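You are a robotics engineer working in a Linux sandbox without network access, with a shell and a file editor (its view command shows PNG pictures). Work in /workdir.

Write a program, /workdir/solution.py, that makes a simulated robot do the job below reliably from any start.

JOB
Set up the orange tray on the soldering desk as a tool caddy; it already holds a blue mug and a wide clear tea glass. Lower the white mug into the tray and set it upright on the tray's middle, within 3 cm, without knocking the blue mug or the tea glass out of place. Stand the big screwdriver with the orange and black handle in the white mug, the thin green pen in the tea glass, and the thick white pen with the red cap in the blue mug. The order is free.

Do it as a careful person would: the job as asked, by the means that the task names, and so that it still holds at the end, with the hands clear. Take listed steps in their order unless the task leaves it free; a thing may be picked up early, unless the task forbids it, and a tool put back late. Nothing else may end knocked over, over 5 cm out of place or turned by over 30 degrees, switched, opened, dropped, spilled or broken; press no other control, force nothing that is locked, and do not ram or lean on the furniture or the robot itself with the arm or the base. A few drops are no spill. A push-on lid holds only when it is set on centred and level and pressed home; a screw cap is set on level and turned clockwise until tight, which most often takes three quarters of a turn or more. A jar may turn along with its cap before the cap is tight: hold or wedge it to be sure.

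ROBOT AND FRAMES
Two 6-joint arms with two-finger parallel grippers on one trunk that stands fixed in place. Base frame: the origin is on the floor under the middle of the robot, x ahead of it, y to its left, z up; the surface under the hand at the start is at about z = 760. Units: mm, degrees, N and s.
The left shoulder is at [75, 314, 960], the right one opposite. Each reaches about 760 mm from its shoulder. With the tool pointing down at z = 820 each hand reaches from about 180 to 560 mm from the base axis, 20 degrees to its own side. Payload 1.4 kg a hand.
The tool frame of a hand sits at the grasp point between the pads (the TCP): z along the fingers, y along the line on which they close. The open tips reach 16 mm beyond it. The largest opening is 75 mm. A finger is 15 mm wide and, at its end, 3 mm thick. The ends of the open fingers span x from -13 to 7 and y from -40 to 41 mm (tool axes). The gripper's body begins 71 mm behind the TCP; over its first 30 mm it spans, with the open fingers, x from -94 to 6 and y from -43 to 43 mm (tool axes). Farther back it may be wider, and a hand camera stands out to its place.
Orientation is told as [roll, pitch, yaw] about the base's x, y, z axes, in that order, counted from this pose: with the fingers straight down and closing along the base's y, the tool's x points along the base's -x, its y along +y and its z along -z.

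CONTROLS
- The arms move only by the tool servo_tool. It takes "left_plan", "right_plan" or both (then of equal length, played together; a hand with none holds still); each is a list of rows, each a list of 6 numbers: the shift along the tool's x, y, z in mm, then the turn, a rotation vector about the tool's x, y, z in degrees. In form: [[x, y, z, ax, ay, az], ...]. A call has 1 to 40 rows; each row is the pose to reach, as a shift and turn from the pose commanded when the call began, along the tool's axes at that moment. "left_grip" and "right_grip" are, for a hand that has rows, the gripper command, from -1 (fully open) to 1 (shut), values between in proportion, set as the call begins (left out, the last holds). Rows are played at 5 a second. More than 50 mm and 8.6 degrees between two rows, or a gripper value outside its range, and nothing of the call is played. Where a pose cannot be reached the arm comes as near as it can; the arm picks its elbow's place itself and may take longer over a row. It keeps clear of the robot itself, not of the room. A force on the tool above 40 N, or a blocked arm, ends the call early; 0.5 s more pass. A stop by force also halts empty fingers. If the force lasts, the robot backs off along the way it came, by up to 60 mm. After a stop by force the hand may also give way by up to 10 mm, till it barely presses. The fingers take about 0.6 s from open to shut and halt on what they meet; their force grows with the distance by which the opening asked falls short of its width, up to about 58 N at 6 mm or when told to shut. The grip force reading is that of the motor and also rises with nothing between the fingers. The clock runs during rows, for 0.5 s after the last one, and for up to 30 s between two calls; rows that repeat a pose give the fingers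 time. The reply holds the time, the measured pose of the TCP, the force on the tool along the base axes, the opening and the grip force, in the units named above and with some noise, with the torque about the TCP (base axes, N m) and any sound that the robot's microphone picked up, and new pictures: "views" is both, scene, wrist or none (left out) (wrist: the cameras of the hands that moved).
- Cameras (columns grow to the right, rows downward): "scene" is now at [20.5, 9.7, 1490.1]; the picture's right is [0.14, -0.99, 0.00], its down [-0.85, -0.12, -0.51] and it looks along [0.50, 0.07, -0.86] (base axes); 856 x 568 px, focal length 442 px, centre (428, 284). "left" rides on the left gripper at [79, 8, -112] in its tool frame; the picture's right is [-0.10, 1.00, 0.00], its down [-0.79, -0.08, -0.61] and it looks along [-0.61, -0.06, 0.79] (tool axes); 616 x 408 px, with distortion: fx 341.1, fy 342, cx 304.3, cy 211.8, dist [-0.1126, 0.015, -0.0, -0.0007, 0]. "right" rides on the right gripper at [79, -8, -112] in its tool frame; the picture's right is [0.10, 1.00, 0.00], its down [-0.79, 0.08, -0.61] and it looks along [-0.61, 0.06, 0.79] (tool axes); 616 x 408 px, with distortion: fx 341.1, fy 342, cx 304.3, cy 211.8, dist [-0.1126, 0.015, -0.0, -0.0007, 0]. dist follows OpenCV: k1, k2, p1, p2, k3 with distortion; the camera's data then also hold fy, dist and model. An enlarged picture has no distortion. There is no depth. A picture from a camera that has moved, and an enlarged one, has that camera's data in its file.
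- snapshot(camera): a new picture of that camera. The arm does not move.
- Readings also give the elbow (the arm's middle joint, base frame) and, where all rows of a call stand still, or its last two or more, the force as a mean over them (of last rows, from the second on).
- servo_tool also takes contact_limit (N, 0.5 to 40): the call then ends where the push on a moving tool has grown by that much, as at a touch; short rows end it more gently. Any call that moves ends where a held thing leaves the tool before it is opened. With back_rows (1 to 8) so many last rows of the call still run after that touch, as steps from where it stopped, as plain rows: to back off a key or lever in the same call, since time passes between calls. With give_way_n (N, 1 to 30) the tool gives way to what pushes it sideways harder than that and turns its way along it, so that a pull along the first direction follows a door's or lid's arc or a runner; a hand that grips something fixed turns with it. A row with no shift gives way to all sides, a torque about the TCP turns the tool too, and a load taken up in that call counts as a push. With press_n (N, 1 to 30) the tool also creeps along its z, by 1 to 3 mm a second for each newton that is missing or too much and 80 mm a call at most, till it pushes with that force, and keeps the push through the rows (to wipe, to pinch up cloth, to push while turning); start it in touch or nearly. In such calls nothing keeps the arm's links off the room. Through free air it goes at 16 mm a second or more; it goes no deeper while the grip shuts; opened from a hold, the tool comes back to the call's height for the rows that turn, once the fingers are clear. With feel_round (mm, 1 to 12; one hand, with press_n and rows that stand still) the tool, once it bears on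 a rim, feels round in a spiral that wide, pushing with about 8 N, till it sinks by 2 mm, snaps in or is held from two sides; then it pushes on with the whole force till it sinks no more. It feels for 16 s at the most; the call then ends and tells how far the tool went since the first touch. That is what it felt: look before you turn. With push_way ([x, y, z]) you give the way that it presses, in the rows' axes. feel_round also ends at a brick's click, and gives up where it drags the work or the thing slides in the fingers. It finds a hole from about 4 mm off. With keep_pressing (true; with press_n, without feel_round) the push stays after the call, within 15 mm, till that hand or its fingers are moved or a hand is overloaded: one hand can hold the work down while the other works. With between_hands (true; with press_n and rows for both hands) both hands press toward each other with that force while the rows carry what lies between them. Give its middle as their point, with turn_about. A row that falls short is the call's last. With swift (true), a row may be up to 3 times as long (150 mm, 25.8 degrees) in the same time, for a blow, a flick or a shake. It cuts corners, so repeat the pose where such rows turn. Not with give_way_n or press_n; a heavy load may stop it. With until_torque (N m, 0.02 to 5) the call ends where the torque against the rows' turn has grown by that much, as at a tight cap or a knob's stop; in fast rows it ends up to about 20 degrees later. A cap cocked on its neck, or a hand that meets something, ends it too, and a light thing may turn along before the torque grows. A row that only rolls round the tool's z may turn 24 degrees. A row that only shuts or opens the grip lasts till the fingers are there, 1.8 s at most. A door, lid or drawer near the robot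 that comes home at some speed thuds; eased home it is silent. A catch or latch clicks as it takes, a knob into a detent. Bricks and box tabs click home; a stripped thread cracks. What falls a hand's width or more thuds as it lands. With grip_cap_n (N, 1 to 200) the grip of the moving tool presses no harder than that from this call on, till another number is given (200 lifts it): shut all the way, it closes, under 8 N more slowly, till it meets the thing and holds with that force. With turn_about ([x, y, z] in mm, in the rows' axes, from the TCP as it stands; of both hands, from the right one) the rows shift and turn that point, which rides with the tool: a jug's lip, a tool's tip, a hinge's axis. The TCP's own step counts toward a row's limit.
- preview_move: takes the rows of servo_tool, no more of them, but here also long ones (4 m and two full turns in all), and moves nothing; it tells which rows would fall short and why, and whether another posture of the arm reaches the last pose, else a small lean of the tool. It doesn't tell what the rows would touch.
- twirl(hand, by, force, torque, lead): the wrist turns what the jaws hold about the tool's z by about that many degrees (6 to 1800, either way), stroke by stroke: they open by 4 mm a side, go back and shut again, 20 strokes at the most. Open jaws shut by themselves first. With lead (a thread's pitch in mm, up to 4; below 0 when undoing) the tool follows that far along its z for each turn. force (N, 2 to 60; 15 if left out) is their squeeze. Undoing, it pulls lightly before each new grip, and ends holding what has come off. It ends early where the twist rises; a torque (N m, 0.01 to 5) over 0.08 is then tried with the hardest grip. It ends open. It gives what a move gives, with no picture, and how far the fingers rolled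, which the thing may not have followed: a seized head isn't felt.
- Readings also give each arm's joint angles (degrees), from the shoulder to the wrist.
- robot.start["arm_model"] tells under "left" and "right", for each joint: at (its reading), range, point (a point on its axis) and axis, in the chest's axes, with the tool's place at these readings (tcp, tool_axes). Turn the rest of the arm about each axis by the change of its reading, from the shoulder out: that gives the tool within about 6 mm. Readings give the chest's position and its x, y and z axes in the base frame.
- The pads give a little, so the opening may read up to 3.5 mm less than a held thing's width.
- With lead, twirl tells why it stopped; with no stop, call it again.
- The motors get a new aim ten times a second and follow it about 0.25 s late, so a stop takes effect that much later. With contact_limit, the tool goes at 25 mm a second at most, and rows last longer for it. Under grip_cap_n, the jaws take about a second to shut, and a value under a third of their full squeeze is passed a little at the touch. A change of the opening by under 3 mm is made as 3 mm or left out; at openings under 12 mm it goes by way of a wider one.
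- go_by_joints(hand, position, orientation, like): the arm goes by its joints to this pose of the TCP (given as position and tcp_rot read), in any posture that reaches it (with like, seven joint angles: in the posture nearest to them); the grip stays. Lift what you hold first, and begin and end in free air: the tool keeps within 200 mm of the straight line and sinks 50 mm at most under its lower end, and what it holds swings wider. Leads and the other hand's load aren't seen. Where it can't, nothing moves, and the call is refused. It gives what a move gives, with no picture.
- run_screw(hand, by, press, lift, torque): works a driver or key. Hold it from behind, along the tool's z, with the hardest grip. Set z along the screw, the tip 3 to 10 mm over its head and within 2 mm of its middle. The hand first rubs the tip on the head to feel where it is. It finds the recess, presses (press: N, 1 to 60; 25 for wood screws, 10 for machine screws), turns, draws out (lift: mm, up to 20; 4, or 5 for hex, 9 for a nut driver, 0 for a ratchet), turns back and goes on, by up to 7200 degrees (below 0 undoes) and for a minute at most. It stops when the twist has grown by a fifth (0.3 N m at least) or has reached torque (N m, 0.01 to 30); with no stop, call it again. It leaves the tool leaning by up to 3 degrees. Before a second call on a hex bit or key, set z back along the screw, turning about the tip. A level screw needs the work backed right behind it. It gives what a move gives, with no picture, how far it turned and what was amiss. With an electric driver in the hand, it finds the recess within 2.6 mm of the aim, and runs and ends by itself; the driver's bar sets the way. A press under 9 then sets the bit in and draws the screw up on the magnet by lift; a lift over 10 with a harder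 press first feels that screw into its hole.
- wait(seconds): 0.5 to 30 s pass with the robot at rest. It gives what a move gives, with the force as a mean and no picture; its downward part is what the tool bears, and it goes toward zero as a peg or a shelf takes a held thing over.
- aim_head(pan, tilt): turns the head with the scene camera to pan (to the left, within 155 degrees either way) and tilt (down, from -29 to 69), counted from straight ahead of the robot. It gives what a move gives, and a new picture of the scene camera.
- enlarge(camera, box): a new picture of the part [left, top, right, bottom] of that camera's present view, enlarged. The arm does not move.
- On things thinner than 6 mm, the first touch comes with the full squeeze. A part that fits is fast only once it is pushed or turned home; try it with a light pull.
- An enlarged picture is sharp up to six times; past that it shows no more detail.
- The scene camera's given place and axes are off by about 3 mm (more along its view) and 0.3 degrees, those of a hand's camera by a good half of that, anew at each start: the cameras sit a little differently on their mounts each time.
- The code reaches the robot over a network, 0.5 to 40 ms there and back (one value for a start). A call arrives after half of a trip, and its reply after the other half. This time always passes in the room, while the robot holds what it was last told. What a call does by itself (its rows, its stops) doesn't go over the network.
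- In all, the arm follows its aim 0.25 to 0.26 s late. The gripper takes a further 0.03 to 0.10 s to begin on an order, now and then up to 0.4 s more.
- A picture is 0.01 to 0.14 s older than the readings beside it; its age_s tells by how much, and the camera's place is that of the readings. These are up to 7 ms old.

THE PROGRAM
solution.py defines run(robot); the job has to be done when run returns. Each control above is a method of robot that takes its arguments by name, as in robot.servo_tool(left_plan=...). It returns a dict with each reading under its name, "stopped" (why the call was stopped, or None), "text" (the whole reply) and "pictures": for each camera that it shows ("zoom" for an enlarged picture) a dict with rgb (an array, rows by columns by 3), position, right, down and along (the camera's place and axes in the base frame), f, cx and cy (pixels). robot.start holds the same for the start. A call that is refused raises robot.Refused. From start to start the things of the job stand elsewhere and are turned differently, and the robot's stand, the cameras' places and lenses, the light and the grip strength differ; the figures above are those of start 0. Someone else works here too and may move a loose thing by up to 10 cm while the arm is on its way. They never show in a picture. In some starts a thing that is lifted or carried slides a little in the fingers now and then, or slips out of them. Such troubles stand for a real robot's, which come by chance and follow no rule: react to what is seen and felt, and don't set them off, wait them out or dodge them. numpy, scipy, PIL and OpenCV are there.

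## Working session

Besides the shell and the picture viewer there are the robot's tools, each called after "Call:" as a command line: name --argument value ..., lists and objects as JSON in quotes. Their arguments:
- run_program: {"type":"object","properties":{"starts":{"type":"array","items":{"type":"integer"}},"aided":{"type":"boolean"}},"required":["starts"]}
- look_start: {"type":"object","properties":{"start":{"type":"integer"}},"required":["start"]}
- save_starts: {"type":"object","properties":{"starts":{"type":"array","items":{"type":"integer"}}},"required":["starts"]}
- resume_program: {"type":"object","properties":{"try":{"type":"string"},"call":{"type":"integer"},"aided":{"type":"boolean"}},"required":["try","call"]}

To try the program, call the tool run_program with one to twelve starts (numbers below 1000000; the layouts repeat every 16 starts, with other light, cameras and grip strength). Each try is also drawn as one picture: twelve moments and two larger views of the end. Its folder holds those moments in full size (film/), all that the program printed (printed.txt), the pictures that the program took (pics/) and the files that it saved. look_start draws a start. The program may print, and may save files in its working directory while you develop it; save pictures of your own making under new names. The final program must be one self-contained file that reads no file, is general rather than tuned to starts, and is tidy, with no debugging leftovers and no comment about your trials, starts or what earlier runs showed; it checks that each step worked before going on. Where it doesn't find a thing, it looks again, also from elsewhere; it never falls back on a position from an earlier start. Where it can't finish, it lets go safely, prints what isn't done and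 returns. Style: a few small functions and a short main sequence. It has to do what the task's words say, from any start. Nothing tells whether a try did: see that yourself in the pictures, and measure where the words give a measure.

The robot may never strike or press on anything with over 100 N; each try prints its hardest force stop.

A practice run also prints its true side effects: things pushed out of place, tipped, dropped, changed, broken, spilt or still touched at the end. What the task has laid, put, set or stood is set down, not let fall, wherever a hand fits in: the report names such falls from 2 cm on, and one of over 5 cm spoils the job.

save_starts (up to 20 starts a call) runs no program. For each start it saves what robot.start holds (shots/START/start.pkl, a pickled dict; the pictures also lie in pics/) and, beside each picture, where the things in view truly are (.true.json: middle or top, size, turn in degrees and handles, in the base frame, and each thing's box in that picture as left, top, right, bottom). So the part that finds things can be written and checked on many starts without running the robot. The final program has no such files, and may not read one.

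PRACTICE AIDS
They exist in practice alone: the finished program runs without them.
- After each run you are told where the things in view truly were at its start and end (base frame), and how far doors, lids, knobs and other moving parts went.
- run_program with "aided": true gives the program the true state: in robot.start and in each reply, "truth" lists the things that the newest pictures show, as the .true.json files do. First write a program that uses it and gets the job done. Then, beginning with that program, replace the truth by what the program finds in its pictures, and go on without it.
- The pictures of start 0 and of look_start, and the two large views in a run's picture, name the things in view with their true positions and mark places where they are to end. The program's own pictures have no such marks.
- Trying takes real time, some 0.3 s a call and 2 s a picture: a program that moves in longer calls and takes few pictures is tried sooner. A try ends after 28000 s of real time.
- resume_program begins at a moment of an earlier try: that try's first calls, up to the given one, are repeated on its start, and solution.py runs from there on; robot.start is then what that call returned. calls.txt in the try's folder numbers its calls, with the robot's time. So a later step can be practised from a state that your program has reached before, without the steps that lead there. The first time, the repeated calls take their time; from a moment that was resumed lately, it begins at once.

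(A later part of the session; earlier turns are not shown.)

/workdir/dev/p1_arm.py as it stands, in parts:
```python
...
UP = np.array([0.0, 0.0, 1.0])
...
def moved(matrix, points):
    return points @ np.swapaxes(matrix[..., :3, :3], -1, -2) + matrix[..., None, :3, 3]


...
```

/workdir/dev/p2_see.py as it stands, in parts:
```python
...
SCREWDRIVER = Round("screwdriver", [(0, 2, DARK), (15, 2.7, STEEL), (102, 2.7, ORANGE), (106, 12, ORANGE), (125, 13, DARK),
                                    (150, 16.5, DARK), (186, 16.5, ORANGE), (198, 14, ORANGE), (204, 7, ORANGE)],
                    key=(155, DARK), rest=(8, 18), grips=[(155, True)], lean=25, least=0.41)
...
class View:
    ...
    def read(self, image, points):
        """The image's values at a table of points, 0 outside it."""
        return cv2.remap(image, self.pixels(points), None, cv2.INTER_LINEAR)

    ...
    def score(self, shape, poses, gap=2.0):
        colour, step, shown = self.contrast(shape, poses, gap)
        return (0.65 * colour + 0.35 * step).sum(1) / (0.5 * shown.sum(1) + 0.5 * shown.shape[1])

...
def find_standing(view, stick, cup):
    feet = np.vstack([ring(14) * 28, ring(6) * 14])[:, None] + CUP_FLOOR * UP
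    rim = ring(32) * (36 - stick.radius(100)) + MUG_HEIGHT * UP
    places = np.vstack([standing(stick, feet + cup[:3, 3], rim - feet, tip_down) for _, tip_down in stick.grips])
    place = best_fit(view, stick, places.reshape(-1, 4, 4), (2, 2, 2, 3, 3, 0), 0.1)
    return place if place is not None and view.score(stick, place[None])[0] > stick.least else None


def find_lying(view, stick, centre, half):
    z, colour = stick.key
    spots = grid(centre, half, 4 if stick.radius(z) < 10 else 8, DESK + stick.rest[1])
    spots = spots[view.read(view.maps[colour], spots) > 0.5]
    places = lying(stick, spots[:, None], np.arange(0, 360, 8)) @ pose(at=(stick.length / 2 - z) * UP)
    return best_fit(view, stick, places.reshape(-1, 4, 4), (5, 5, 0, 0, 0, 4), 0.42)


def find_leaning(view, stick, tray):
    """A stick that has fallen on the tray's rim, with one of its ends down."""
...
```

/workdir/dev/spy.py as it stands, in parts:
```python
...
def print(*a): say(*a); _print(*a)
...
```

```bash
cd /workdir; cut -c1-220 runs/031_start11/trace.txt | sed 's/front.*|scr/scr/'
```

```text
[2 t801] SHORT row 1 (row 1: joint 4 at its end (1 is at the shoulder); short by 11.0 mm and 1.0 degrees)
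[2 t801] Setback: the arm fell short
[3 t802] SHORT row 1 (row 1: joint 4 at its end (1 is at the shoulder); short by 11.0 mm and 1.0 degrees)
[3 t802] Setback: the arm fell short
[4 t803] SHORT row 1 (row 1: joint 4 at its end (1 is at the shoulder); short by 10.0 mm and 1.0 degrees)
[4 t803] Setback: the arm fell short
[8 t804] survey  scr [524,-199,772] 81 m0.67
[10 t823] calibrate right [ 2.5 -0.8  0.7] [ 3.  -2.4 -4. ] err [-4.6 -9.8 -5.8] ['0.53', '0.73', '0.59']
[10 t823] TAKE screwdriver right open 58 joints [ 10.  65.  48.  67.  27. -70.] grip [ 11.   2. 151.] [-91. -19.  36.]
[13 t842] sight screwdriver  shift [ 7.9  1.2 -4. ] turn 1.9 m0.65 dz 1.7
[16 t846] sight screwdriver  shift [ 6.8 -0.5 -4. ] turn 0.3 m0.68 dz 1.8
[19 t854] lower -> -4 off [1.3 0.4] rot [ 1.7 -0.9 -0.6] z 838 [803, 783, 783] F [0.8, 3.9, 5.5]
[20 t855] sight screwdriver  shift [ 6.8 -6.9 -0.2] turn -0.1 m0.63 dz 5.0
[21 t857] shut -> 33.3
[24 t860] hold screwdriver 4 in hand [ 0.3  1.8 -1.3 -0.4 -1.   1. ] shift [ 3.1 -5.8  0.2] 0.36/0.8 0.82/0.8 w 33.3 err [ 4. -2.  4.]
[27 t870] hold screwdriver 5 in hand [ 0.7  0.5 -1.   0.1 -2.   0.9] shift [-1.4  0.1 -8.1] 0.26/0.8 0.35/0.1 w 33.3 err [0. 6. 2.]
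[33 t886] lower -> 0 off [-1.  -0.2] rot [ 0.5 -0.6  1.1] z 1035 [987, 935, 916, 917] F [2.0, 1.1, 2.7, 5.2]
[33 t886] LET GO joints [ 48.  58.  71. -19. -76.  12.] [560.  22. 905.] tilt 85
[42 t903] survey  scr [575,19,874] -14 m0.80
[42 t903] Not in place: nothing
[42 t903] cpu 42 MB 257
```

```bash
cd /workdir; sed -n 338,352p runs/031_start11/calls.txt; head -12 runs/031_start11/trace.txt | cut -c1-260; ls runs/031_start11/film; cd dev; python - <<'E'
import pickle
L=pickle.load(open('../runs/031_start11/log.pkl','rb'))[0]
for k,a,r in L[:5]:
    print(k,{x:(len(y),y[0],y[-1]) if isinstance(y,list) else y for x,y in a.items()},{x:r[x] for x in r if 'position' in x or 'joint' in x or 'force' in x or x=='t'})
E
```

```text
338 790.6 s servo_tool
339 791.6 s servo_tool
340 797.3 s servo_tool
341 798.3 s aim_head
342 798.9 s enlarge
343 799.0 s enlarge
344 799.1 s enlarge
345 800.5 s servo_tool
346 801.2 s servo_tool
347 801.9 s servo_tool
348 802.6 s servo_tool
349 803.6 s aim_head
350 804.5 s enlarge
351 804.6 s enlarge
352 804.7 s enlarge
[2 t801] SHORT row 1 (row 1: joint 4 at its end (1 is at the shoulder); short by 11.0 mm and 1.0 degrees)
[2 t801] Setback: the arm fell short
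[3 t802] SHORT row 1 (row 1: joint 4 at its end (1 is at the shoulder); short by 11.0 mm and 1.0 degrees)
[3 t802] Setback: the arm fell short
[4 t803] SHORT row 1 (row 1: joint 4 at its end (1 is at the shoulder); short by 10.0 mm and 1.0 degrees)
[4 t803] Setback: the arm fell short
[8 t804] survey  front 580 tra [537,26,775] -17 m0.54|gla [518,-71,809] 0 m0.88|bmug [569,120,810] 0 m0.65|wmug [532,25,810] -52 m0.94|wpen [573,121,820] -166 m0.39|gpen [525,-59,831] 80 m0.59|scr [524,-199,772] 81 m0.67
[10 t823] calibrate right [ 2.5 -0.8  0.7] [ 3.  -2.4 -4. ] err [-4.6 -9.8 -5.8] ['0.53', '0.73', '0.59']
[10 t823] TAKE screwdriver right open 58 joints [ 10.  65.  48.  67.  27. -70.] grip [ 11.   2. 151.] [-91. -19.  36.]
[13 t842] sight screwdriver  shift [ 7.9  1.2 -4. ] turn 1.9 m0.65 dz 1.7
[16 t846] sight screwdriver  shift [ 6.8 -0.5 -4. ] turn 0.3 m0.68 dz 1.8
[19 t854] lower -> -4 off [1.3 0.4] rot [ 1.7 -0.9 -0.6] z 838 [803, 783, 783] F [0.8, 3.9, 5.5]
00_474s.png
01_505s.png
02_562s.png
03_593s.png
04_631s.png
05_664s.png
06_738s.png
07_777s.png
08_804s.png
09_846s.png
10_903s.png
11_904s.png
servo_tool {'left_plan': (4, [0.06, 0.026, -0.015, -0.015, 0.044, -0.0], [0.41, 0.178, -0.102, -0.1, 0.3, -0.0])} {'t': 800.5, 'left_position': [200.4, 560.2, 959.9], 'left_wrist_force': [-0.2, 0.5, 0.4], 'left_grasp_force': 0.1, 'left_joint angles': [-60.2, 14.5, 0.0, 92.7, 72.5, 89.9, -10.2], 'right_position': [383.6, -28.4, 837.6], 'right_wrist_force': [-1.9, -2.3, -0.8], 'right_grasp_force': 42.8, 'right_joint angles': [26.1, 46.0, 0.0, 149.1, -91.3, 68.7, 86.2], "left joints allow a turn about the tool's z of": [110.0, -130.0], 'chest position': [0.1, -0.1, 959.9]}
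servo_tool {'right_plan': (19, [-0.918, 10.651, 0.504, -1.394, -0.094, -0.547], [0.757, 137.337, -25.612, -2.787, -0.189, -1.093])} {'t': 801.2, 'left_position': [200.4, 560.2, 959.9], 'left_wrist_force': [0.2, -0.6, -1.1], 'left_grasp_force': 0.1, 'left_joint angles': [-60.2, 14.5, 0.0, 92.7, 72.5, 89.9, -10.2], 'right_position': [383.6, -28.4, 837.6], 'right_wrist_force': [0.1, -2.3, -1.1], 'right_grasp_force': 43.2, 'right_joint angles': [26.1, 46.0, 0.0, 149.1, -91.3, 68.7, 86.2], "right joints allow a turn about the tool's z of": [0.0, -140.0], 'chest position': [0.1, -0.1, 959.9]}
servo_tool {'right_plan': (19, [-0.918, 10.651, 0.504, -1.394, -0.094, -0.547], [0.757, 137.337, -25.612, -2.787, -0.189, -1.093])} {'t': 801.9, 'left_position': [200.4, 560.2, 959.9], 'left_wrist_force': [0.6, -0.2, -0.2], 'left_grasp_force': 0.2, 'left_joint angles': [-60.2, 14.5, 0.0, 92.7, 72.5, 89.9, -10.2], 'right_position': [383.6, -28.3, 837.6], 'right_wrist_force': [-1.1, -2.3, -1.2], 'right_grasp_force': 43.2, 'right_joint angles': [26.1, 46.0, 0.0, 149.1, -91.3, 68.7, 86.2], "right joints allow a turn about the tool's z of": [0.0, -140.0], 'chest position': [0.1, -0.1, 959.9]}
servo_tool {'right_plan': (19, [-0.917, 10.653, 0.504, -1.394, -0.094, -0.546], [0.759, 137.341, -25.612, -2.788, -0.188, -1.093])} {'t': 802.6, 'left_position': [200.4, 560.2, 959.9], 'left_wrist_force': [-0.8, -0.3, 0.0], 'left_grasp_force': 0.0, 'left_joint angles': [-60.2, 14.5, 0.0, 92.7, 72.5, 89.9, -10.2], 'right_position': [383.6, -28.3, 837.6], 'right_wrist_force': [-2.2, -1.1, -1.9], 'right_grasp_force': 43.6, 'right_joint angles': [26.1, 46.0, 0.0, 149.1, -91.3, 68.7, 86.2], "right joints allow a turn about the tool's z of": [0.0, -140.0], 'chest position': [0.1, -0.1, 959.9]}
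aim_head {'pan': 0, 'tilt': 55} {'t': 803.6, 'left_position': [200.4, 560.2, 959.9], 'left_wrist_force': [-1.3, 0.3, 0.4], 'left_grasp_force': 0.1, 'left_joint angles': [-60.2, 14.5, 0.0, 92.7, 72.5, 89.9, -10.2], 'right_position': [383.6, -28.3, 837.6], 'right_wrist_force': [-0.6, -2.1, -1.4], 'right_grasp_force': 43.3, 'right_joint angles': [26.1, 46.0, 0.0, 149.1, -91.3, 68.7, 86.2], 'chest position': [0.1, -0.1, 959.9]}
```

View /workdir/runs/031_start11/film.png

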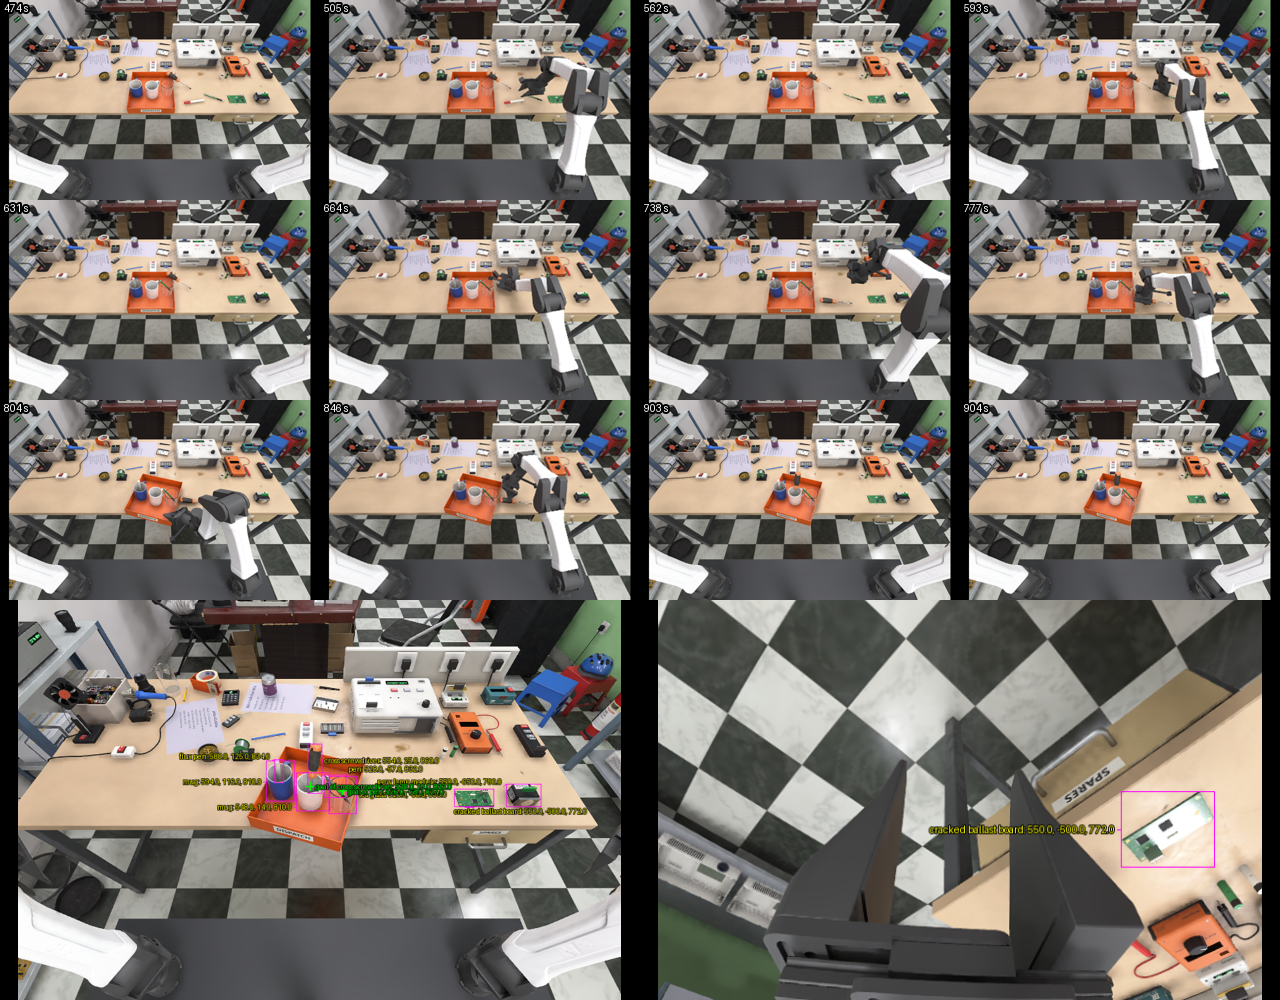

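```bash
cd /workdir; grep -c STOPPED runs/026_start14/trace.txt runs/025_start8/trace.txt; grep -n "STOPPED\|Setback" runs/026_start14/trace.txt runs/025_start8/trace.txt | cut -c1-150
```

```text
runs/026_start14/trace.txt:0
runs/025_start8/trace.txt:2
runs/026_start14/trace.txt:22:[55 t125] Setback: test drop
runs/026_start14/trace.txt:36:[81 t178] Setback: test drop
runs/026_start14/trace.txt:58:[129 t289] Setback: test drop
runs/026_start14/trace.txt:72:[154 t341] Setback: test drop
runs/026_start14/trace.txt:94:[205 t458] Setback: test drop
runs/026_start14/trace.txt:101:[218 t490] Setback: the fingers do not reach the desk beside the screwdriver
runs/026_start14/trace.txt:110:[238 t536] Setback: the screwdriver is no longer where it was
runs/026_start14/trace.txt:129:[286 t651] Setback: the fingers do not reach the desk beside the screwdriver
runs/026_start14/trace.txt:142:[317 t717] Setback: the screwdriver has slid in the fingers
runs/026_start14/trace.txt:170:[384 t866] Setback: test drop
runs/026_start14/trace.txt:173:[389 t872] Setback: no grip on the screwdriver can be reached
runs/026_start14/trace.txt:175:[393 t880] Setback: no grip on the screwdriver can be reached
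runs/025_start8/trace.txt:21:[55 t131] Setback: test drop
runs/025_start8/trace.txt:32:[76 t174] Setback: test drop
runs/025_start8/trace.txt:53:[123 t269] STOPPED stopped in row 8 (right hand): the held thing left the tool; the commanded pose is now the measured on
runs/025_start8/trace.txt:54:[123 t269] Setback: stopped in row 8 (right hand): the held thing left the tool; the commanded pose is now the measured o
runs/025_start8/trace.txt:65:[144 t318] Setback: test drop
runs/025_start8/trace.txt:77:[164 t363] Setback: test drop
runs/025_start8/trace.txt:89:[184 t410] Setback: test drop
runs/025_start8/trace.txt:94:[194 t441] Setback: the screwdriver is no longer where it was
runs/025_start8/trace.txt:98:[205 t476] Setback: the screwdriver is no longer where it was
runs/025_start8/trace.txt:107:[226 t524] STOPPED stopped in row 9 (right hand): the held thing left the tool; the commanded pose is now the measured o
runs/025_start8/trace.txt:108:[226 t524] Setback: stopped in row 9 (right hand): the held thing left the tool; the commanded pose is now the measured 
runs/025_start8/trace.txt:134:[294 t694] Setback: the screwdriver is no longer where it was
runs/025_start8/trace.txt:138:[305 t730] Setback: the screwdriver is no longer where it was
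runs/025_start8/trace.txt:140:[312 t745] Setback: no grip on the screwdriver can be reached
runs/025_start8/trace.txt:142:[316 t753] Setback: no grip on the screwdriver can be reached
runs/025_start8/trace.txt:144:[320 t761] Setback: no grip on the screwdriver can be reached
runs/025_start8/trace.txt:146:[324 t769] Setback: no grip on the screwdriver can be reached
```

Call:
resume_program --try "026_start14" --call 210 --aided true

```text
start 14: the program ran to its end; ended at 621 s after 65 calls; force stops 0; side effects: none; picture: runs/032_start14/film.png
truly, at the start (base frame, mm): mug middle [396.0, 204.0, 807.0], turned 0.0 degrees; dispatch tray top [495.0, 1.0, 763.0], turned -90.0 degrees; pen middle [488.0, -254.0, 765.0], turned 95.0 degrees; tea glass middle [504.0, -98.0, 809.0], turned -90.0 degrees; cross screwdriver middle [598.0, -308.0, 775.0], turned 52.0 degrees; flux pen middle [411.0, -382.0, 767.0], turned -28.0 degrees; mug middle [513.0, 98.0, 810.0], turned 0.0 degrees; solder spool reel middle [645.0, 225.0, 800.0], turned to 0.0 degrees (shut 0.0, open 360.0); brass wool pot middle [645.0, 350.0, 769.0], turned -90.0 degrees; solder spool middle [645.0, 235.0, 790.0], turned -90.0 degrees; cracked ballast board middle [450.0, -550.0, 772.0], turned -90.0 degrees; rechargeable cell middle [630.0, -490.0, 785.0], turned -90.0 degrees; dispatch tray middle [495.0, 1.0, 790.0], turned -90.0 degrees; flat rechargeable cell middle [640.0, -530.0, 785.0], turned -90.0 degrees; white projector lens shutter middle [742.0, -446.0, 815.0], slid to 0.0 (shut 0.0, open 66.0); desk spares drawer middle [488.0, -600.0, 659.0], slid to 0.0 (shut 0.0, open 312.0)
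truly, at the end (base frame, mm): mug middle [502.0, 6.0, 810.0], turned 21.0 degrees; dispatch tray top [495.0, 1.0, 763.0], turned -90.0 degrees; pen middle [509.0, -85.0, 831.0], turned 75.0 degrees; tea glass middle [504.0, -98.0, 809.0], turned -90.0 degrees; cross screwdriver middle [492.0, 34.0, 861.0], turned -103.0 degrees; flux pen middle [432.0, -342.0, 767.0], turned -96.0 degrees; mug middle [513.0, 98.0, 810.0], turned 0.0 degrees; cracked ballast board middle [450.0, -550.0, 772.0], turned -90.0 degrees; new lamp module middle [450.0, -700.0, 790.0], turned -90.0 degrees; desk spares drawer middle [488.0, -600.0, 659.0], slid to 0.0 (shut 0.0, open 312.0)
truly, parts that move: solder spool reel turns from 0 (shut) to 360 (open) degrees: 0 at the start, 0 to 0 on the way, 0 at the end; white projector lens shutter slides from 0 (shut) to 66 (open) mm: 0 at the start, 0 to 0 on the way, 0 at the end; desk spares drawer slides from 0 (shut) to 312 (open) mm: 0 at the start, 0 to 0 on the way, 0 at the end; air conditioner remote battery lid turns from 0 (shut) to 105 (open) degrees: -0 at the start, -0 to -0 on the way, -0 at the end; white projector lamp cover turns from 0 (shut) to 105 (open) degrees: -0 at the start, -0 to -0 on the way, -0 at the end; white projector focus dial turns from 0 (shut) to 120 (open) degrees: 0 at the start, 0 to 0 on the way, 0 at the end; air conditioner remote down button slides from 0 (shut) to 3 (open) mm: -0 at the start, -0 to -0 on the way, -0 at the end; air conditioner remote up button slides from 0 (shut) to 3 (open) mm: -0 at the start, -0 to -0 on the way, -0 at the end
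Not in place: white pen
```

```bash
cd /workdir; cut -c1-220 runs/032_start14/trace.txt | sed 's/front.*|scr/scr/'
```

```text
[6 t470] survey  scr [611,-175,801] -80 m0.73
[8 t487] calibrate right [-1.8  2.   1.7] [ 0.2 -4.2 -3.4] err [ 2.1  5.9 -1.7] ['0.33', '0.63', '0.55']
[8 t487] TAKE screwdriver right open 58 joints [ 5. 63. 55. 48. -1. 84.] grip [  2.   0. 169.] [-86. -22.  45.]
[11 t497] sight screwdriver  shift [-0.6 -7.8 -3.4] turn 0.7 m0.59 dz -1.6
[13 t500] sight screwdriver  shift [-1.7 -8.  -3.4] turn 0.9 m0.64 dz -2.6
[16 t508] lower -> -4 off [ 0.2 -0.4] rot [-0.9 -0.5  1.5] z 830 [799, 780, 780] F [2.4, 4.1, 4.7]
[17 t509] sight screwdriver  shift [-3.  -6.3  0.8] turn 0.1 m0.44 dz 1.0
[18 t511] shut -> 29.2
[21 t514] hold screwdriver 11 in hand [-1.2 -0.7 -1.  -1.5  0.2 -3.1] shift [-2.  -4.8  0.5] 0.34/0.7 0.73/0.6 w 29.2 err [-5. -1.  5.]
[24 t524] hold screwdriver 11 in hand [ 2.3 -0.3 -1.  -0.6  3.3 -1.2] shift [-3.4 -8.9 -2. ] 0.35/0.7 0.88/0.7 w 29.2 err [-9.  1.  3.]
[28 t534] lower -> -1 off [0.4 0. ] rot [ 0.2 -0.4 -0.7] z 823 [788, 776, 776] F [1.0, 2.9, 4.2]
[28 t534] LET GO joints [ -6.  56.  70.  52.  36. -70.] [ 527. -285.  776.] tilt 36
[36 t549] survey  scr [511,-319,772] 65 m0.69
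[36 t549] TAKE screwdriver right open 58 joints [  9.  67.  49.  72. -12. -57.] grip [  4.  -0. 156.] [-97.   0. -26.]
[39 t567] sight screwdriver  shift [-2.6 -6.9 -3.4] turn 1.6 m0.76 dz -3.1
[41 t570] sight screwdriver  shift [-2.6 -7.5 -3.4] turn -0.1 m0.80 dz -0.1
[44 t578] lower -> -4 off [-3.6 -0.6] rot [-0.8  1.4 -0.5] z 829 [795, 780, 780] F [0.5, 5.6, 3.8]
[45 t578] sight screwdriver  shift [-4.1 -8.9  0.9] turn -0.3 m0.57 dz 5.6
[46 t581] shut -> 29.2
[49 t584] hold screwdriver 16 in hand [ 0.7 -0.6 -0.2 -0.1 -6.3  0.3] shift [-3.  -7.1 -0. ] 0.45/0.8 0.73/0.3 w 29.2 err [-10.  -2.   5.]
[52 t591] hold screwdriver 10 in hand [ 2.1 -0.2 -0.8  0.1  3.2 -0.4] shift [-2.5 -9.1 -5.4] 0.40/0.8 0.64/0.5 w 29.2 err [-7. -0.  2.]
[58 t606] lower -> 0 off [2.6 0.9] rot [ 0.4 -2.  -0.1] z 1022 [972, 937, 915, 914] F [-0.9, 1.1, 0.2, 4.4]
[58 t606] LET GO joints [ 32.  32.  94.   4.  24. -25.] [498.  37. 914.] tilt 55
[65 t620] survey  scr [497,54,888] 78 m0.54
[65 t620] Not in place: white pen
[65 t620] cpu 43 MB 266
```

```bash
cd /workdir; grep -n "STOPPED\|LANDED" runs/026_start13/trace.txt runs/026_start9/trace.txt runs/025_start4/trace.txt| cut -c1-150; mkdir -p dev/old6; cp dev/p?_*.py dev/old6/
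```

```text
runs/026_start13/trace.txt:23:[61 t133] LANDED white pen [387.0, -148.0, 768.0] tray [456.  49.] seen [ 401. -151.  768.]
runs/026_start13/trace.txt:34:[82 t178] LANDED white pen [424.0, -98.0, 769.0] tray [456.  53.] seen None
runs/026_start13/trace.txt:51:[119 t268] LANDED green pen [577.0, -148.0, 768.0] tray [456.  53.] seen [ 598. -152.  765.]
runs/026_start13/trace.txt:64:[145 t325] LANDED green pen [530.0, -140.0, 770.0] tray [456.  53.] seen [ 555. -145.  765.]
runs/026_start13/trace.txt:87:[195 t435] LANDED screwdriver [636.0, -181.0, 768.0] tray [456.  49.] seen [ 671. -214.  772.]
runs/026_start13/trace.txt:98:[216 t487] LANDED screwdriver [658.0, -162.0, 771.0] tray [456.  53.] seen [ 685. -197.  772.]
runs/026_start9/trace.txt:23:[62 t136] LANDED white pen [573.0, -148.0, 769.0] tray [497.  46.] seen [ 575. -155.  768.]
runs/026_start9/trace.txt:35:[83 t185] LANDED white pen [593.0, -178.0, 767.0] tray [497.  46.] seen [ 595. -186.  768.]
runs/026_start9/trace.txt:60:[139 t312] LANDED green pen [404.0, -141.0, 764.0] tray [497.  44.] seen [ 402. -147.  765.]
runs/026_start9/trace.txt:71:[159 t357] LANDED green pen [417.0, -61.0, 769.0] tray [497.  44.] seen [424. -68. 765.]
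runs/026_start9/trace.txt:89:[196 t442] LANDED screwdriver [641.0, -208.0, 768.0] tray [497.  44.] seen [ 670. -231.  772.]
runs/026_start9/trace.txt:100:[217 t494] LANDED screwdriver [522.0, -343.0, 768.0] tray [497.  44.] seen [ 547. -332.  772.]
runs/025_start4/trace.txt:24:[61 t134] LANDED white pen [559.0, -155.0, 767.0] tray [495.  45.] seen [ 559. -163.  768.]
runs/025_start4/trace.txt:46:[111 t236] LANDED white pen [437.0, -293.0, 767.0] tray [495.  45.] seen [ 437. -299.  768.]
runs/025_start4/trace.txt:58:[131 t280] LANDED green pen [492.0, -168.0, 765.0] tray [495.  45.] seen [ 494. -173.  765.]
runs/025_start4/trace.txt:69:[151 t321] LANDED green pen [485.0, -160.0, 766.0] tray [495.  45.] seen [ 483. -164.  765.]
runs/025_start4/trace.txt:77:[166 t354] STOPPED stopped in row 4 (right hand): the held thing left the tool; the commanded pose is now the measured on
runs/025_start4/trace.txt:90:[193 t409] LANDED screwdriver [648.0, -131.0, 773.0] tray [495.  45.] seen [ 681. -146.  772.]
```

Call:
resume_program --try "026_start14" --call 389 --aided true

```text
start 14: the program ran to its end; ended at 1096 s after 97 calls; force stops 0; side effects: elec screwdriver was dropped, not set down; pen was dropped, not set down; picture: runs/033_start14/film.png
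truly, at the start (base frame, mm): mug middle [396.0, 204.0, 807.0], turned 0.0 degrees; dispatch tray top [495.0, 1.0, 763.0], turned -90.0 degrees; pen middle [488.0, -254.0, 765.0], turned 95.0 degrees; tea glass middle [504.0, -98.0, 809.0], turned -90.0 degrees; cross screwdriver middle [598.0, -308.0, 775.0], turned 52.0 degrees; flux pen middle [411.0, -382.0, 767.0], turned -28.0 degrees; mug middle [513.0, 98.0, 810.0], turned 0.0 degrees; solder spool reel middle [645.0, 225.0, 800.0], turned to 0.0 degrees (shut 0.0, open 360.0); brass wool pot middle [645.0, 350.0, 769.0], turned -90.0 degrees; solder spool middle [645.0, 235.0, 790.0], turned -90.0 degrees; cracked ballast board middle [450.0, -550.0, 772.0], turned -90.0 degrees; rechargeable cell middle [630.0, -490.0, 785.0], turned -90.0 degrees; dispatch tray middle [495.0, 1.0, 790.0], turned -90.0 degrees; flat rechargeable cell middle [640.0, -530.0, 785.0], turned -90.0 degrees; white projector lens shutter middle [742.0, -446.0, 815.0], slid to 0.0 (shut 0.0, open 66.0); desk spares drawer middle [488.0, -600.0, 659.0], slid to 0.0 (shut 0.0, open 312.0)
truly, at the end (base frame, mm): mug middle [502.0, 6.0, 810.0], turned 21.0 degrees; pen middle [509.0, -85.0, 831.0], turned 75.0 degrees; tea glass middle [504.0, -97.0, 809.0], turned -90.0 degrees; cross screwdriver middle [506.0, 25.0, 864.0], turned -129.0 degrees; flux pen middle [510.0, 111.0, 833.0], turned -141.0 degrees; mug middle [513.0, 99.0, 810.0], turned 0.0 degrees; cracked ballast board middle [450.0, -550.0, 772.0], turned -90.0 degrees; new lamp module middle [450.0, -700.0, 790.0], turned -90.0 degrees; desk spares drawer middle [488.0, -600.0, 659.0], slid to 0.0 (shut 0.0, open 312.0)
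truly, parts that move: solder spool reel turns from 0 (shut) to 360 (open) degrees: 0 at the start, 0 to 0 on the way, 0 at the end; white projector lens shutter slides from 0 (shut) to 66 (open) mm: 0 at the start, 0 to 0 on the way, 0 at the end; desk spares drawer slides from 0 (shut) to 312 (open) mm: 0 at the start, 0 to 0 on the way, 0 at the end; white projector lamp cover turns from 0 (shut) to 105 (open) degrees: -0 at the start, -0 to -0 on the way, -0 at the end; air conditioner remote battery lid turns from 0 (shut) to 105 (open) degrees: -0 at the start, -0 to -0 on the way, -0 at the end; air conditioner remote down button slides from 0 (shut) to 3 (open) mm: -0 at the start, -0 to -0 on the way, -0 at the end; air conditioner remote up button slides from 0 (shut) to 3 (open) mm: -0 at the start, -0 to -0 on the way, -0 at the end; air conditioner remote power button slides from 0 (shut) to 3 (open) mm: -0 at the start, -0 to -0 on the way, -0 at the end
Setback: no grip on the screwdriver can be reached
Setback: no grip on the screwdriver can be reached
Setback: no grip on the screwdriver can be reached
Setback: no grip on the screwdriver can be reached
Setback: no grip on the screwdriver can be reached
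Setback: no grip on the screwdriver can be reached
Setback: no grip on the screwdriver can be reached
Not in place: screwdriver
```

```bash
cd /workdir; cut -c1-220 runs/033_start14/trace.txt | sed 's/front.*|scr/scr/'
```

```text
[6 t877] survey  scr [581,-162,772] -1 m0.62
[8 t894] calibrate right [-1.6  2.1  1.8] [ 1.7 -3.8 -2.7] err [ 2.9  6.1 -1. ] ['0.37', '0.64', '0.55']
[8 t894] TAKE screwdriver right open 30 joints [10. 50. 81. 29. 13. 15.] grip [12.  4. 91.] [-91. -33.  26.]
[11 t901] sight screwdriver  shift [ 1.3 -3.2 -2.7] turn 0.2 m0.61 dz 1.4
[14 t904] sight screwdriver  shift [ 1.8 -5.6 -2.7] turn -0.1 m0.60 dz 2.9
[17 t912] lower -> -4 off [0.1 0.6] rot [-0.3 -0.7 -0.2] z 828 [795, 778, 778] F [1.6, 4.2, 6.2]
[18 t913] sight screwdriver  shift [-3.7 -7.5  1.2] turn -1.1 m0.40 dz 1.3
[19 t915] shut -> 4.8
[22 t918] hold screwdriver 1 in hand [ 0.  -0.1 -0.1  0.1  0.   0.4] shift [-3.3 -6.6  1.8] 0.21/0.9 0.84/0.6 w 4.8 err [-5. -4.  4.]
[25 t926] hold screwdriver 1 in hand [-0.5 -0.2  0.1  0.1  0.4  0. ] shift [-0.3 -3.9 -3.6] 0.15/0.9 0.84/0.2 w 4.8 err [-8.  1. 10.]
[29 t936] lower -> -7 off [ 1.2 -0.3] rot [-1.1  0.1  0.4] z 837 [798, 779, 779] F [1.8, 5.5, 6.1]
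[29 t936] LET GO joints [ -1.  24. 129.   6. -20.  94.] [ 437. -323.  777.] tilt 28
[37 t948] survey  scr [438,-368,772] -95 m0.62
[37 t948] TAKE screwdriver right open 58 joints [-17.  41.  96.  48.  -9.  76.] grip [  6.  -0. 155.] [-100.    7.    6.]
[40 t962] sight screwdriver  shift [-3.3 -7.7 -2.7] turn 0.9 m0.75 dz 1.5
[43 t966] sight screwdriver  shift [-2.9 -5.1 -2.7] turn -0.5 m0.77 dz 2.7
[46 t973] lower -> -5 off [ 0.7 -0.2] rot [-0.3  0.  -0.5] z 825 [799, 777, 777] F [2.3, 1.5, 4.9]
[47 t974] sight screwdriver  shift [-3.4 -2.7  2.2] turn 0.2 m0.74 dz 5.5
[48 t976] shut -> 32.6
[51 t980] hold screwdriver 6 in hand [-0.1 -0.3 -0.7  0.  -2.4 -0.5] shift [-2.7 -2.4  2.5] 0.37/0.8 0.84/0.6 w 32.6 err [-3.  2.  6.]
[54 t989] hold screwdriver 7 in hand [ 4.  -0.2 -1.5  0.1  0.6 -1.7] shift [-1.8 -7.8 -5.7] 0.51/0.7 0.78/0.3 w 32.6 err [-7. -5.  7.]
[59 t1004] lower -> -2 off [1.3 0.2] rot [-0.2 -2.9 -0.7] z 1035 [982, 931, 908, 909] F [0.9, 0.5, 3.4, 3.5]
[59 t1004] LET GO joints [ 33.  31. 109. -29.  12.  -5.] [517.  34. 909.] tilt 69
[66 t1017] survey  scr [520,45,888] 50 m0.77
[68 t1033] calibrate left [-0.  -0.1 -2.3] [ 7.5  9.5 -2. ] err [ 6.5  7.8 -2. ] ['0.45', '0.41', '0.53']
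[68 t1033] Setback: no grip on the screwdriver can be reached
[73 t1041] survey  scr [520,45,888] 50 m0.77
[73 t1041] Setback: no grip on the screwdriver can be reached
[77 t1050] survey  scr [520,45,888] 50 m0.76
[77 t1050] Setback: no grip on the screwdriver can be reached
[81 t1058] survey  scr [520,45,888] 50 m0.76
[81 t1058] Setback: no grip on the screwdriver can be reached
[85 t1066] survey  scr [520,45,888] 50 m0.76
[85 t1066] Setback: no grip on the screwdriver can be reached
[89 t1075] survey  scr [520,45,888] 50 m0.76
[89 t1075] Setback: no grip on the screwdriver can be reached
[93 t1086] survey  scr [520,45,888] 50 m0.76
[93 t1086] Setback: no grip on the screwdriver can be reached
[97 t1096] survey  scr [520,45,888] 50 m0.76
[97 t1096] Not in place: screwdriver
[97 t1096] cpu 104 MB 287
```

```bash
cd /workdir; grep -n "LET GO\|lower\|DROP\|TAKE" runs/026_start14/trace.txt | cut -c1-170 | sed -n 1,60p; cd dev; cat > t36.py <<'E'
import sys
exec(open('t25.py').read().split("if __name__")[0])
C={c['n']:c for c in pickle.load(open('../runs/033_start14/log.pkl','rb'))[1] if c['kind']=='survey'}
c=C[66]; tray=c['places']['orange tray']; s=SCREWDRIVER
print(moved(c['places']['screwdriver'],np.outer((0,102,204),UP)).round(), c['places']['screwdriver'][2,2])
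for k,v in enumerate(unpack(v) for v in c['views'][1:4]):
    for p in (find_lying(v,s,tray[:3,3]+(0,(0,-340,330)[k],0),(280,230)),find_leaning(v,s,tray),find_standing(v,s,c['places']['white mug'])):
        print(k,None if p is None else (f'{v.score(s,p[None])[0]:.2f} {p[2,2]:.2f}',moved(p,np.outer((0,102,204),UP)).round().tolist()))
E
OPENBLAS_NUM_THREADS=1 python t36.py
```

```text
3:[10 t27] TAKE white mug left joints [-11.   7. 141.  -1.   3.  -5.] grip [ 0. 36. 58.] [ 54.  -5. -84.]
9:[30 t70] lower -> 2 off [ 1.2 -0.7] rot [ 0.4 -0.8 -0.2] z 932 [887, 838, 827, 827] F [-1.0, -0.5, 2.1, 2.5]
10:[30 t70] LET GO joints [-38.  46.  76.  42.  30. -61.] [479.  37. 826.] tilt 34
13:[40 t96] TAKE white pen right joints [-19.  64.  56.  71.   9.   6.] grip [ 12.   2. 115.] [-97. -14. -21.]
16:[48 t114] lower -> -4 off [ 0.7 -0.2] rot [-0.2 -0.1  0.6] z 828 [798, 781, 780] F [0.6, 3.9, 5.6]
20:[54 t124] DROP white pen from [ 499. -321.  882.] origin [ 414. -381.  768.]
25:[60 t131] TAKE white pen right joints [ 5. 62. 56. 57. -9.  6.] grip [ 12.  -2. 111.] [-98.  14.  10.]
28:[69 t157] lower -> -5 off [ 1.1 -0.1] rot [ 0.2 -0.4  0.4] z 831 [796, 780, 780] F [1.7, 4.2, 5.1]
30:[74 t167] lower -> 0 off [-4.9 -0.6] rot [ 0.2 -1.2  0.4] z 805 [796, 780, 780] F [2.3, 2.9, 5.9]
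34:[80 t177] DROP white pen from [ 576. -133.  947.] origin [ 488. -279.  768.]
39:[86 t186] TAKE white pen right joints [ 9. 56. 71. 23. -0.  0.] grip [  9.   0. 104.] [-87.  -0.  50.]
42:[94 t213] lower -> -4 off [1.1 0.4] rot [ 0.4 -1.   0.7] z 824 [791, 774, 774] F [2.0, 5.0, 5.7]
47:[106 t236] lower -> -6 off [ 1.4 -0. ] rot [-0.   0.   0.7] z 828 [796, 777, 777] F [0.9, 4.4, 6.4]
48:[106 t236] LET GO joints [ -4.  38. 104.  39. -32.  93.] [ 437. -376.  771.] tilt 32
50:[114 t248] TAKE green pen right joints [  -6.   51.   78.   57.   29. -103.] grip [ 12.   0. 122.] [-87.   0. -50.]
53:[122 t273] lower -> -4 off [1.9 0.5] rot [ 0.6 -0.5 -1. ] z 826 [790, 775, 775] F [2.1, 4.1, 5.6]
57:[128 t287] DROP green pen from [ 513. -123.  964.] origin [ 494. -254.  765.]
61:[134 t296] TAKE green pen right joints [  7.  32. 115.   6. -14.  26.] grip [ 12.   0. 122.] [-87.   0. -50.]
64:[142 t319] lower -> -5 off [0.9 0.2] rot [ 0.1 -0.5  0.2] z 821 [790, 774, 774] F [2.4, 5.7, 6.5]
66:[147 t329] lower -> 0 off [ 1.7 -0.3] rot [-0.9 -3.1  1.2] z 804 [786, 774, 774] F [2.1, 5.0, 6.9]
70:[153 t339] DROP green pen from [ 531. -214.  878.] origin [ 523. -290.  765.]
75:[160 t349] TAKE green pen right joints [ 3. 65. 51. 55.  3. 37.] grip [14. -2. 33.] [-98.  14. -10.]
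78:[169 t374] lower -> -5 off [ 0.7 -0. ] rot [-0.4 -0.5 -0.1] z 822 [797, 777, 777] F [2.1, 4.8, 5.6]
83:[182 t405] lower -> 2 off [ 0.7 -0.1] rot [-0.2 -1.7 -1.7] z 994 [948, 896, 874, 874] F [1.1, 3.0, 2.6, 4.6]
84:[182 t405] LET GO joints [  7.  48.  83.  32.  79. -70.] [508. -90. 876.] tilt 79
86:[190 t421] TAKE screwdriver right joints [-18.  67.  53.  66.  26. 114.] grip [ 10.  -3. 159.] [-88.  25. -41.]
89:[198 t446] lower -> -2 off [1.  0.6] rot [0.2 0.7 0. ] z 832 [791, 781, 781] F [1.3, 4.8, 3.7]
93:[204 t457] DROP screwdriver from [ 583. -228.  953.] origin [ 585. -330.  772.]
97:[210 t465] TAKE screwdriver right joints [  0.  68.  52.  49.  18. 112.] grip [  4.   0. 157.] [-91.  -6. -41.]
100:[218 t490] lower -> 39 off [-35.6  -5.4] rot [-3.   0.6  0.5] z 823 [816, 816] F [4.5, 6.0]
103:[224 t501] TAKE screwdriver right joints [  8.  56.  70.  30.  17. -58.] grip [  8.   2. 159.] [-85. -18. -50.]
106:[232 t526] lower -> -1 off [0.3 0.1] rot [2.8 0.5 4. ] z 828 [798, 780, 780] F [0.8, 4.8, 5.3]
108:[237 t535] lower -> 1 off [ 2.4 -1.6] rot [ 6.9 -0.3  5.3] z 808 [800, 782, 781] F [2.5, 4.1, 5.8]
112:[244 t550] TAKE white pen right joints [ 15.  43. 100.  41. -18. -68.] grip [11.  1. 13.] [-95.  -7.  31.]
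115:[253 t578] lower -> -4 off [ 0.4 -0.2] rot [ 1.2  0.2 -0.3] z 829 [800, 781, 782] F [2.3, 6.2, 5.8]
120:[267 t607] lower -> 3 off [2.8 3.7] rot [-0.3 -3.4 -0.7] z 991 [945, 904, 882, 882] F [0.4, 0.9, 2.8, 4.3]
121:[267 t607] LET GO joints [ 39.  43.  88. -10.  15.  -5.] [507. 109. 883.] tilt 61
123:[275 t622] TAKE screwdriver right joints [  9.  58.  65.  30.  14. -51.] grip [  8.   2. 159.] [-85. -18. -50.]
126:[283 t646] lower -> -2 off [0.5 0.6] rot [1.9 0.5 2.4] z 825 [796, 780, 780] F [2.8, 4.3, 5.5]
128:[286 t651] lower -> 23 off [ 7.7 -0.2] rot [ 2.5 -2.  -2. ] z 806 [803] F [1.6]
131:[292 t664] TAKE screwdriver right joints [  6.  67.  48.  44.  18. -47.] grip [  3.   0. 172.] [-86.  -6. -50.]
134:[302 t691] lower -> -1 off [-0.8 -0.1] rot [ 1.4 -0.5  1.1] z 820 [805, 778, 777] F [1.7, 2.6, 4.9]
136:[307 t701] lower -> 2 off [1.6 0.5] rot [ 4.  -2.9 -2.1] z 808 [798, 778, 778] F [1.4, 4.5, 5.0]
138:[312 t711] lower -> 1 off [ 1.  -0.2] rot [ 5.4 -4.4 -4.4] z 806 [800, 779, 779] F [1.2, 4.5, 5.9]
143:[322 t732] lower -> -2 off [3.  1.6] rot [ 3.4 -2.7 -1.1] z 848 [794, 781, 777] F [1.3, 2.9, 3.6]
144:[322 t732] LET GO joints [  8.  74.  33.  57.  13. -60.] [ 626. -217.  775.] tilt 21
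146:[330 t747] TAKE screwdriver right joints [  5.  69.  45.  46.  19. -41.] grip [  1.   0. 156.] [-87.   0. -50.]
149:[338 t773] lower -> 0 off [5.2 1.3] rot [ 4.2 -2.4  1.1] z 820 [784, 775, 775] F [1.3, 5.0, 3.8]
151:[343 t783] lower -> 0 off [-1.1  0.3] rot [ 1.8 -2.1 -1.6] z 797 [782, 775, 775] F [1.7, 4.1, 5.1]
153:[348 t793] lower -> 0 off [-4.9 -1. ] rot [-0.1 -2.6 -6.5] z 801 [795, 776, 775] F [1.6, 3.9, 5.1]
158:[360 t814] lower -> -3 off [1.5 0.2] rot [ 0.3  0.1 -0.1] z 825 [791, 778, 778] F [1.0, 3.2, 5.0]
159:[360 t814] LET GO joints [ -11.   55.   71.   64.   29. -111.] [ 502. -335.  776.] tilt 31
161:[368 t830] TAKE screwdriver right joints [-13.  39. 102.  24.   7.  75.] grip [  9.   3. 156.] [-96. -27. -10.]
164:[377 t854] lower -> -3 off [ 0.3 -0.3] rot [-0.8 -0.1 -0.3] z 826 [795, 779, 779] F [2.5, 4.8, 5.8]
168:[383 t864] DROP screwdriver from [ 532. -237. 1008.] origin [ 501. -314.  772.]
[[461. -25. 794.]
 [507.  30. 867.]
 [553.  84. 940.]] 0.7148896353958282
0 None
0 None
0 ('0.70 0.71', [[461.0, -25.0, 794.0], [507.0, 30.0, 867.0], [553.0, 84.0, 940.0]])
1 None
1 None
1 None
2 None
2 None
2 ('0.59 0.81', [[478.0, -17.0, 783.0], [512.0, 33.0, 865.0], [547.0, 83.0, 947.0]])
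```

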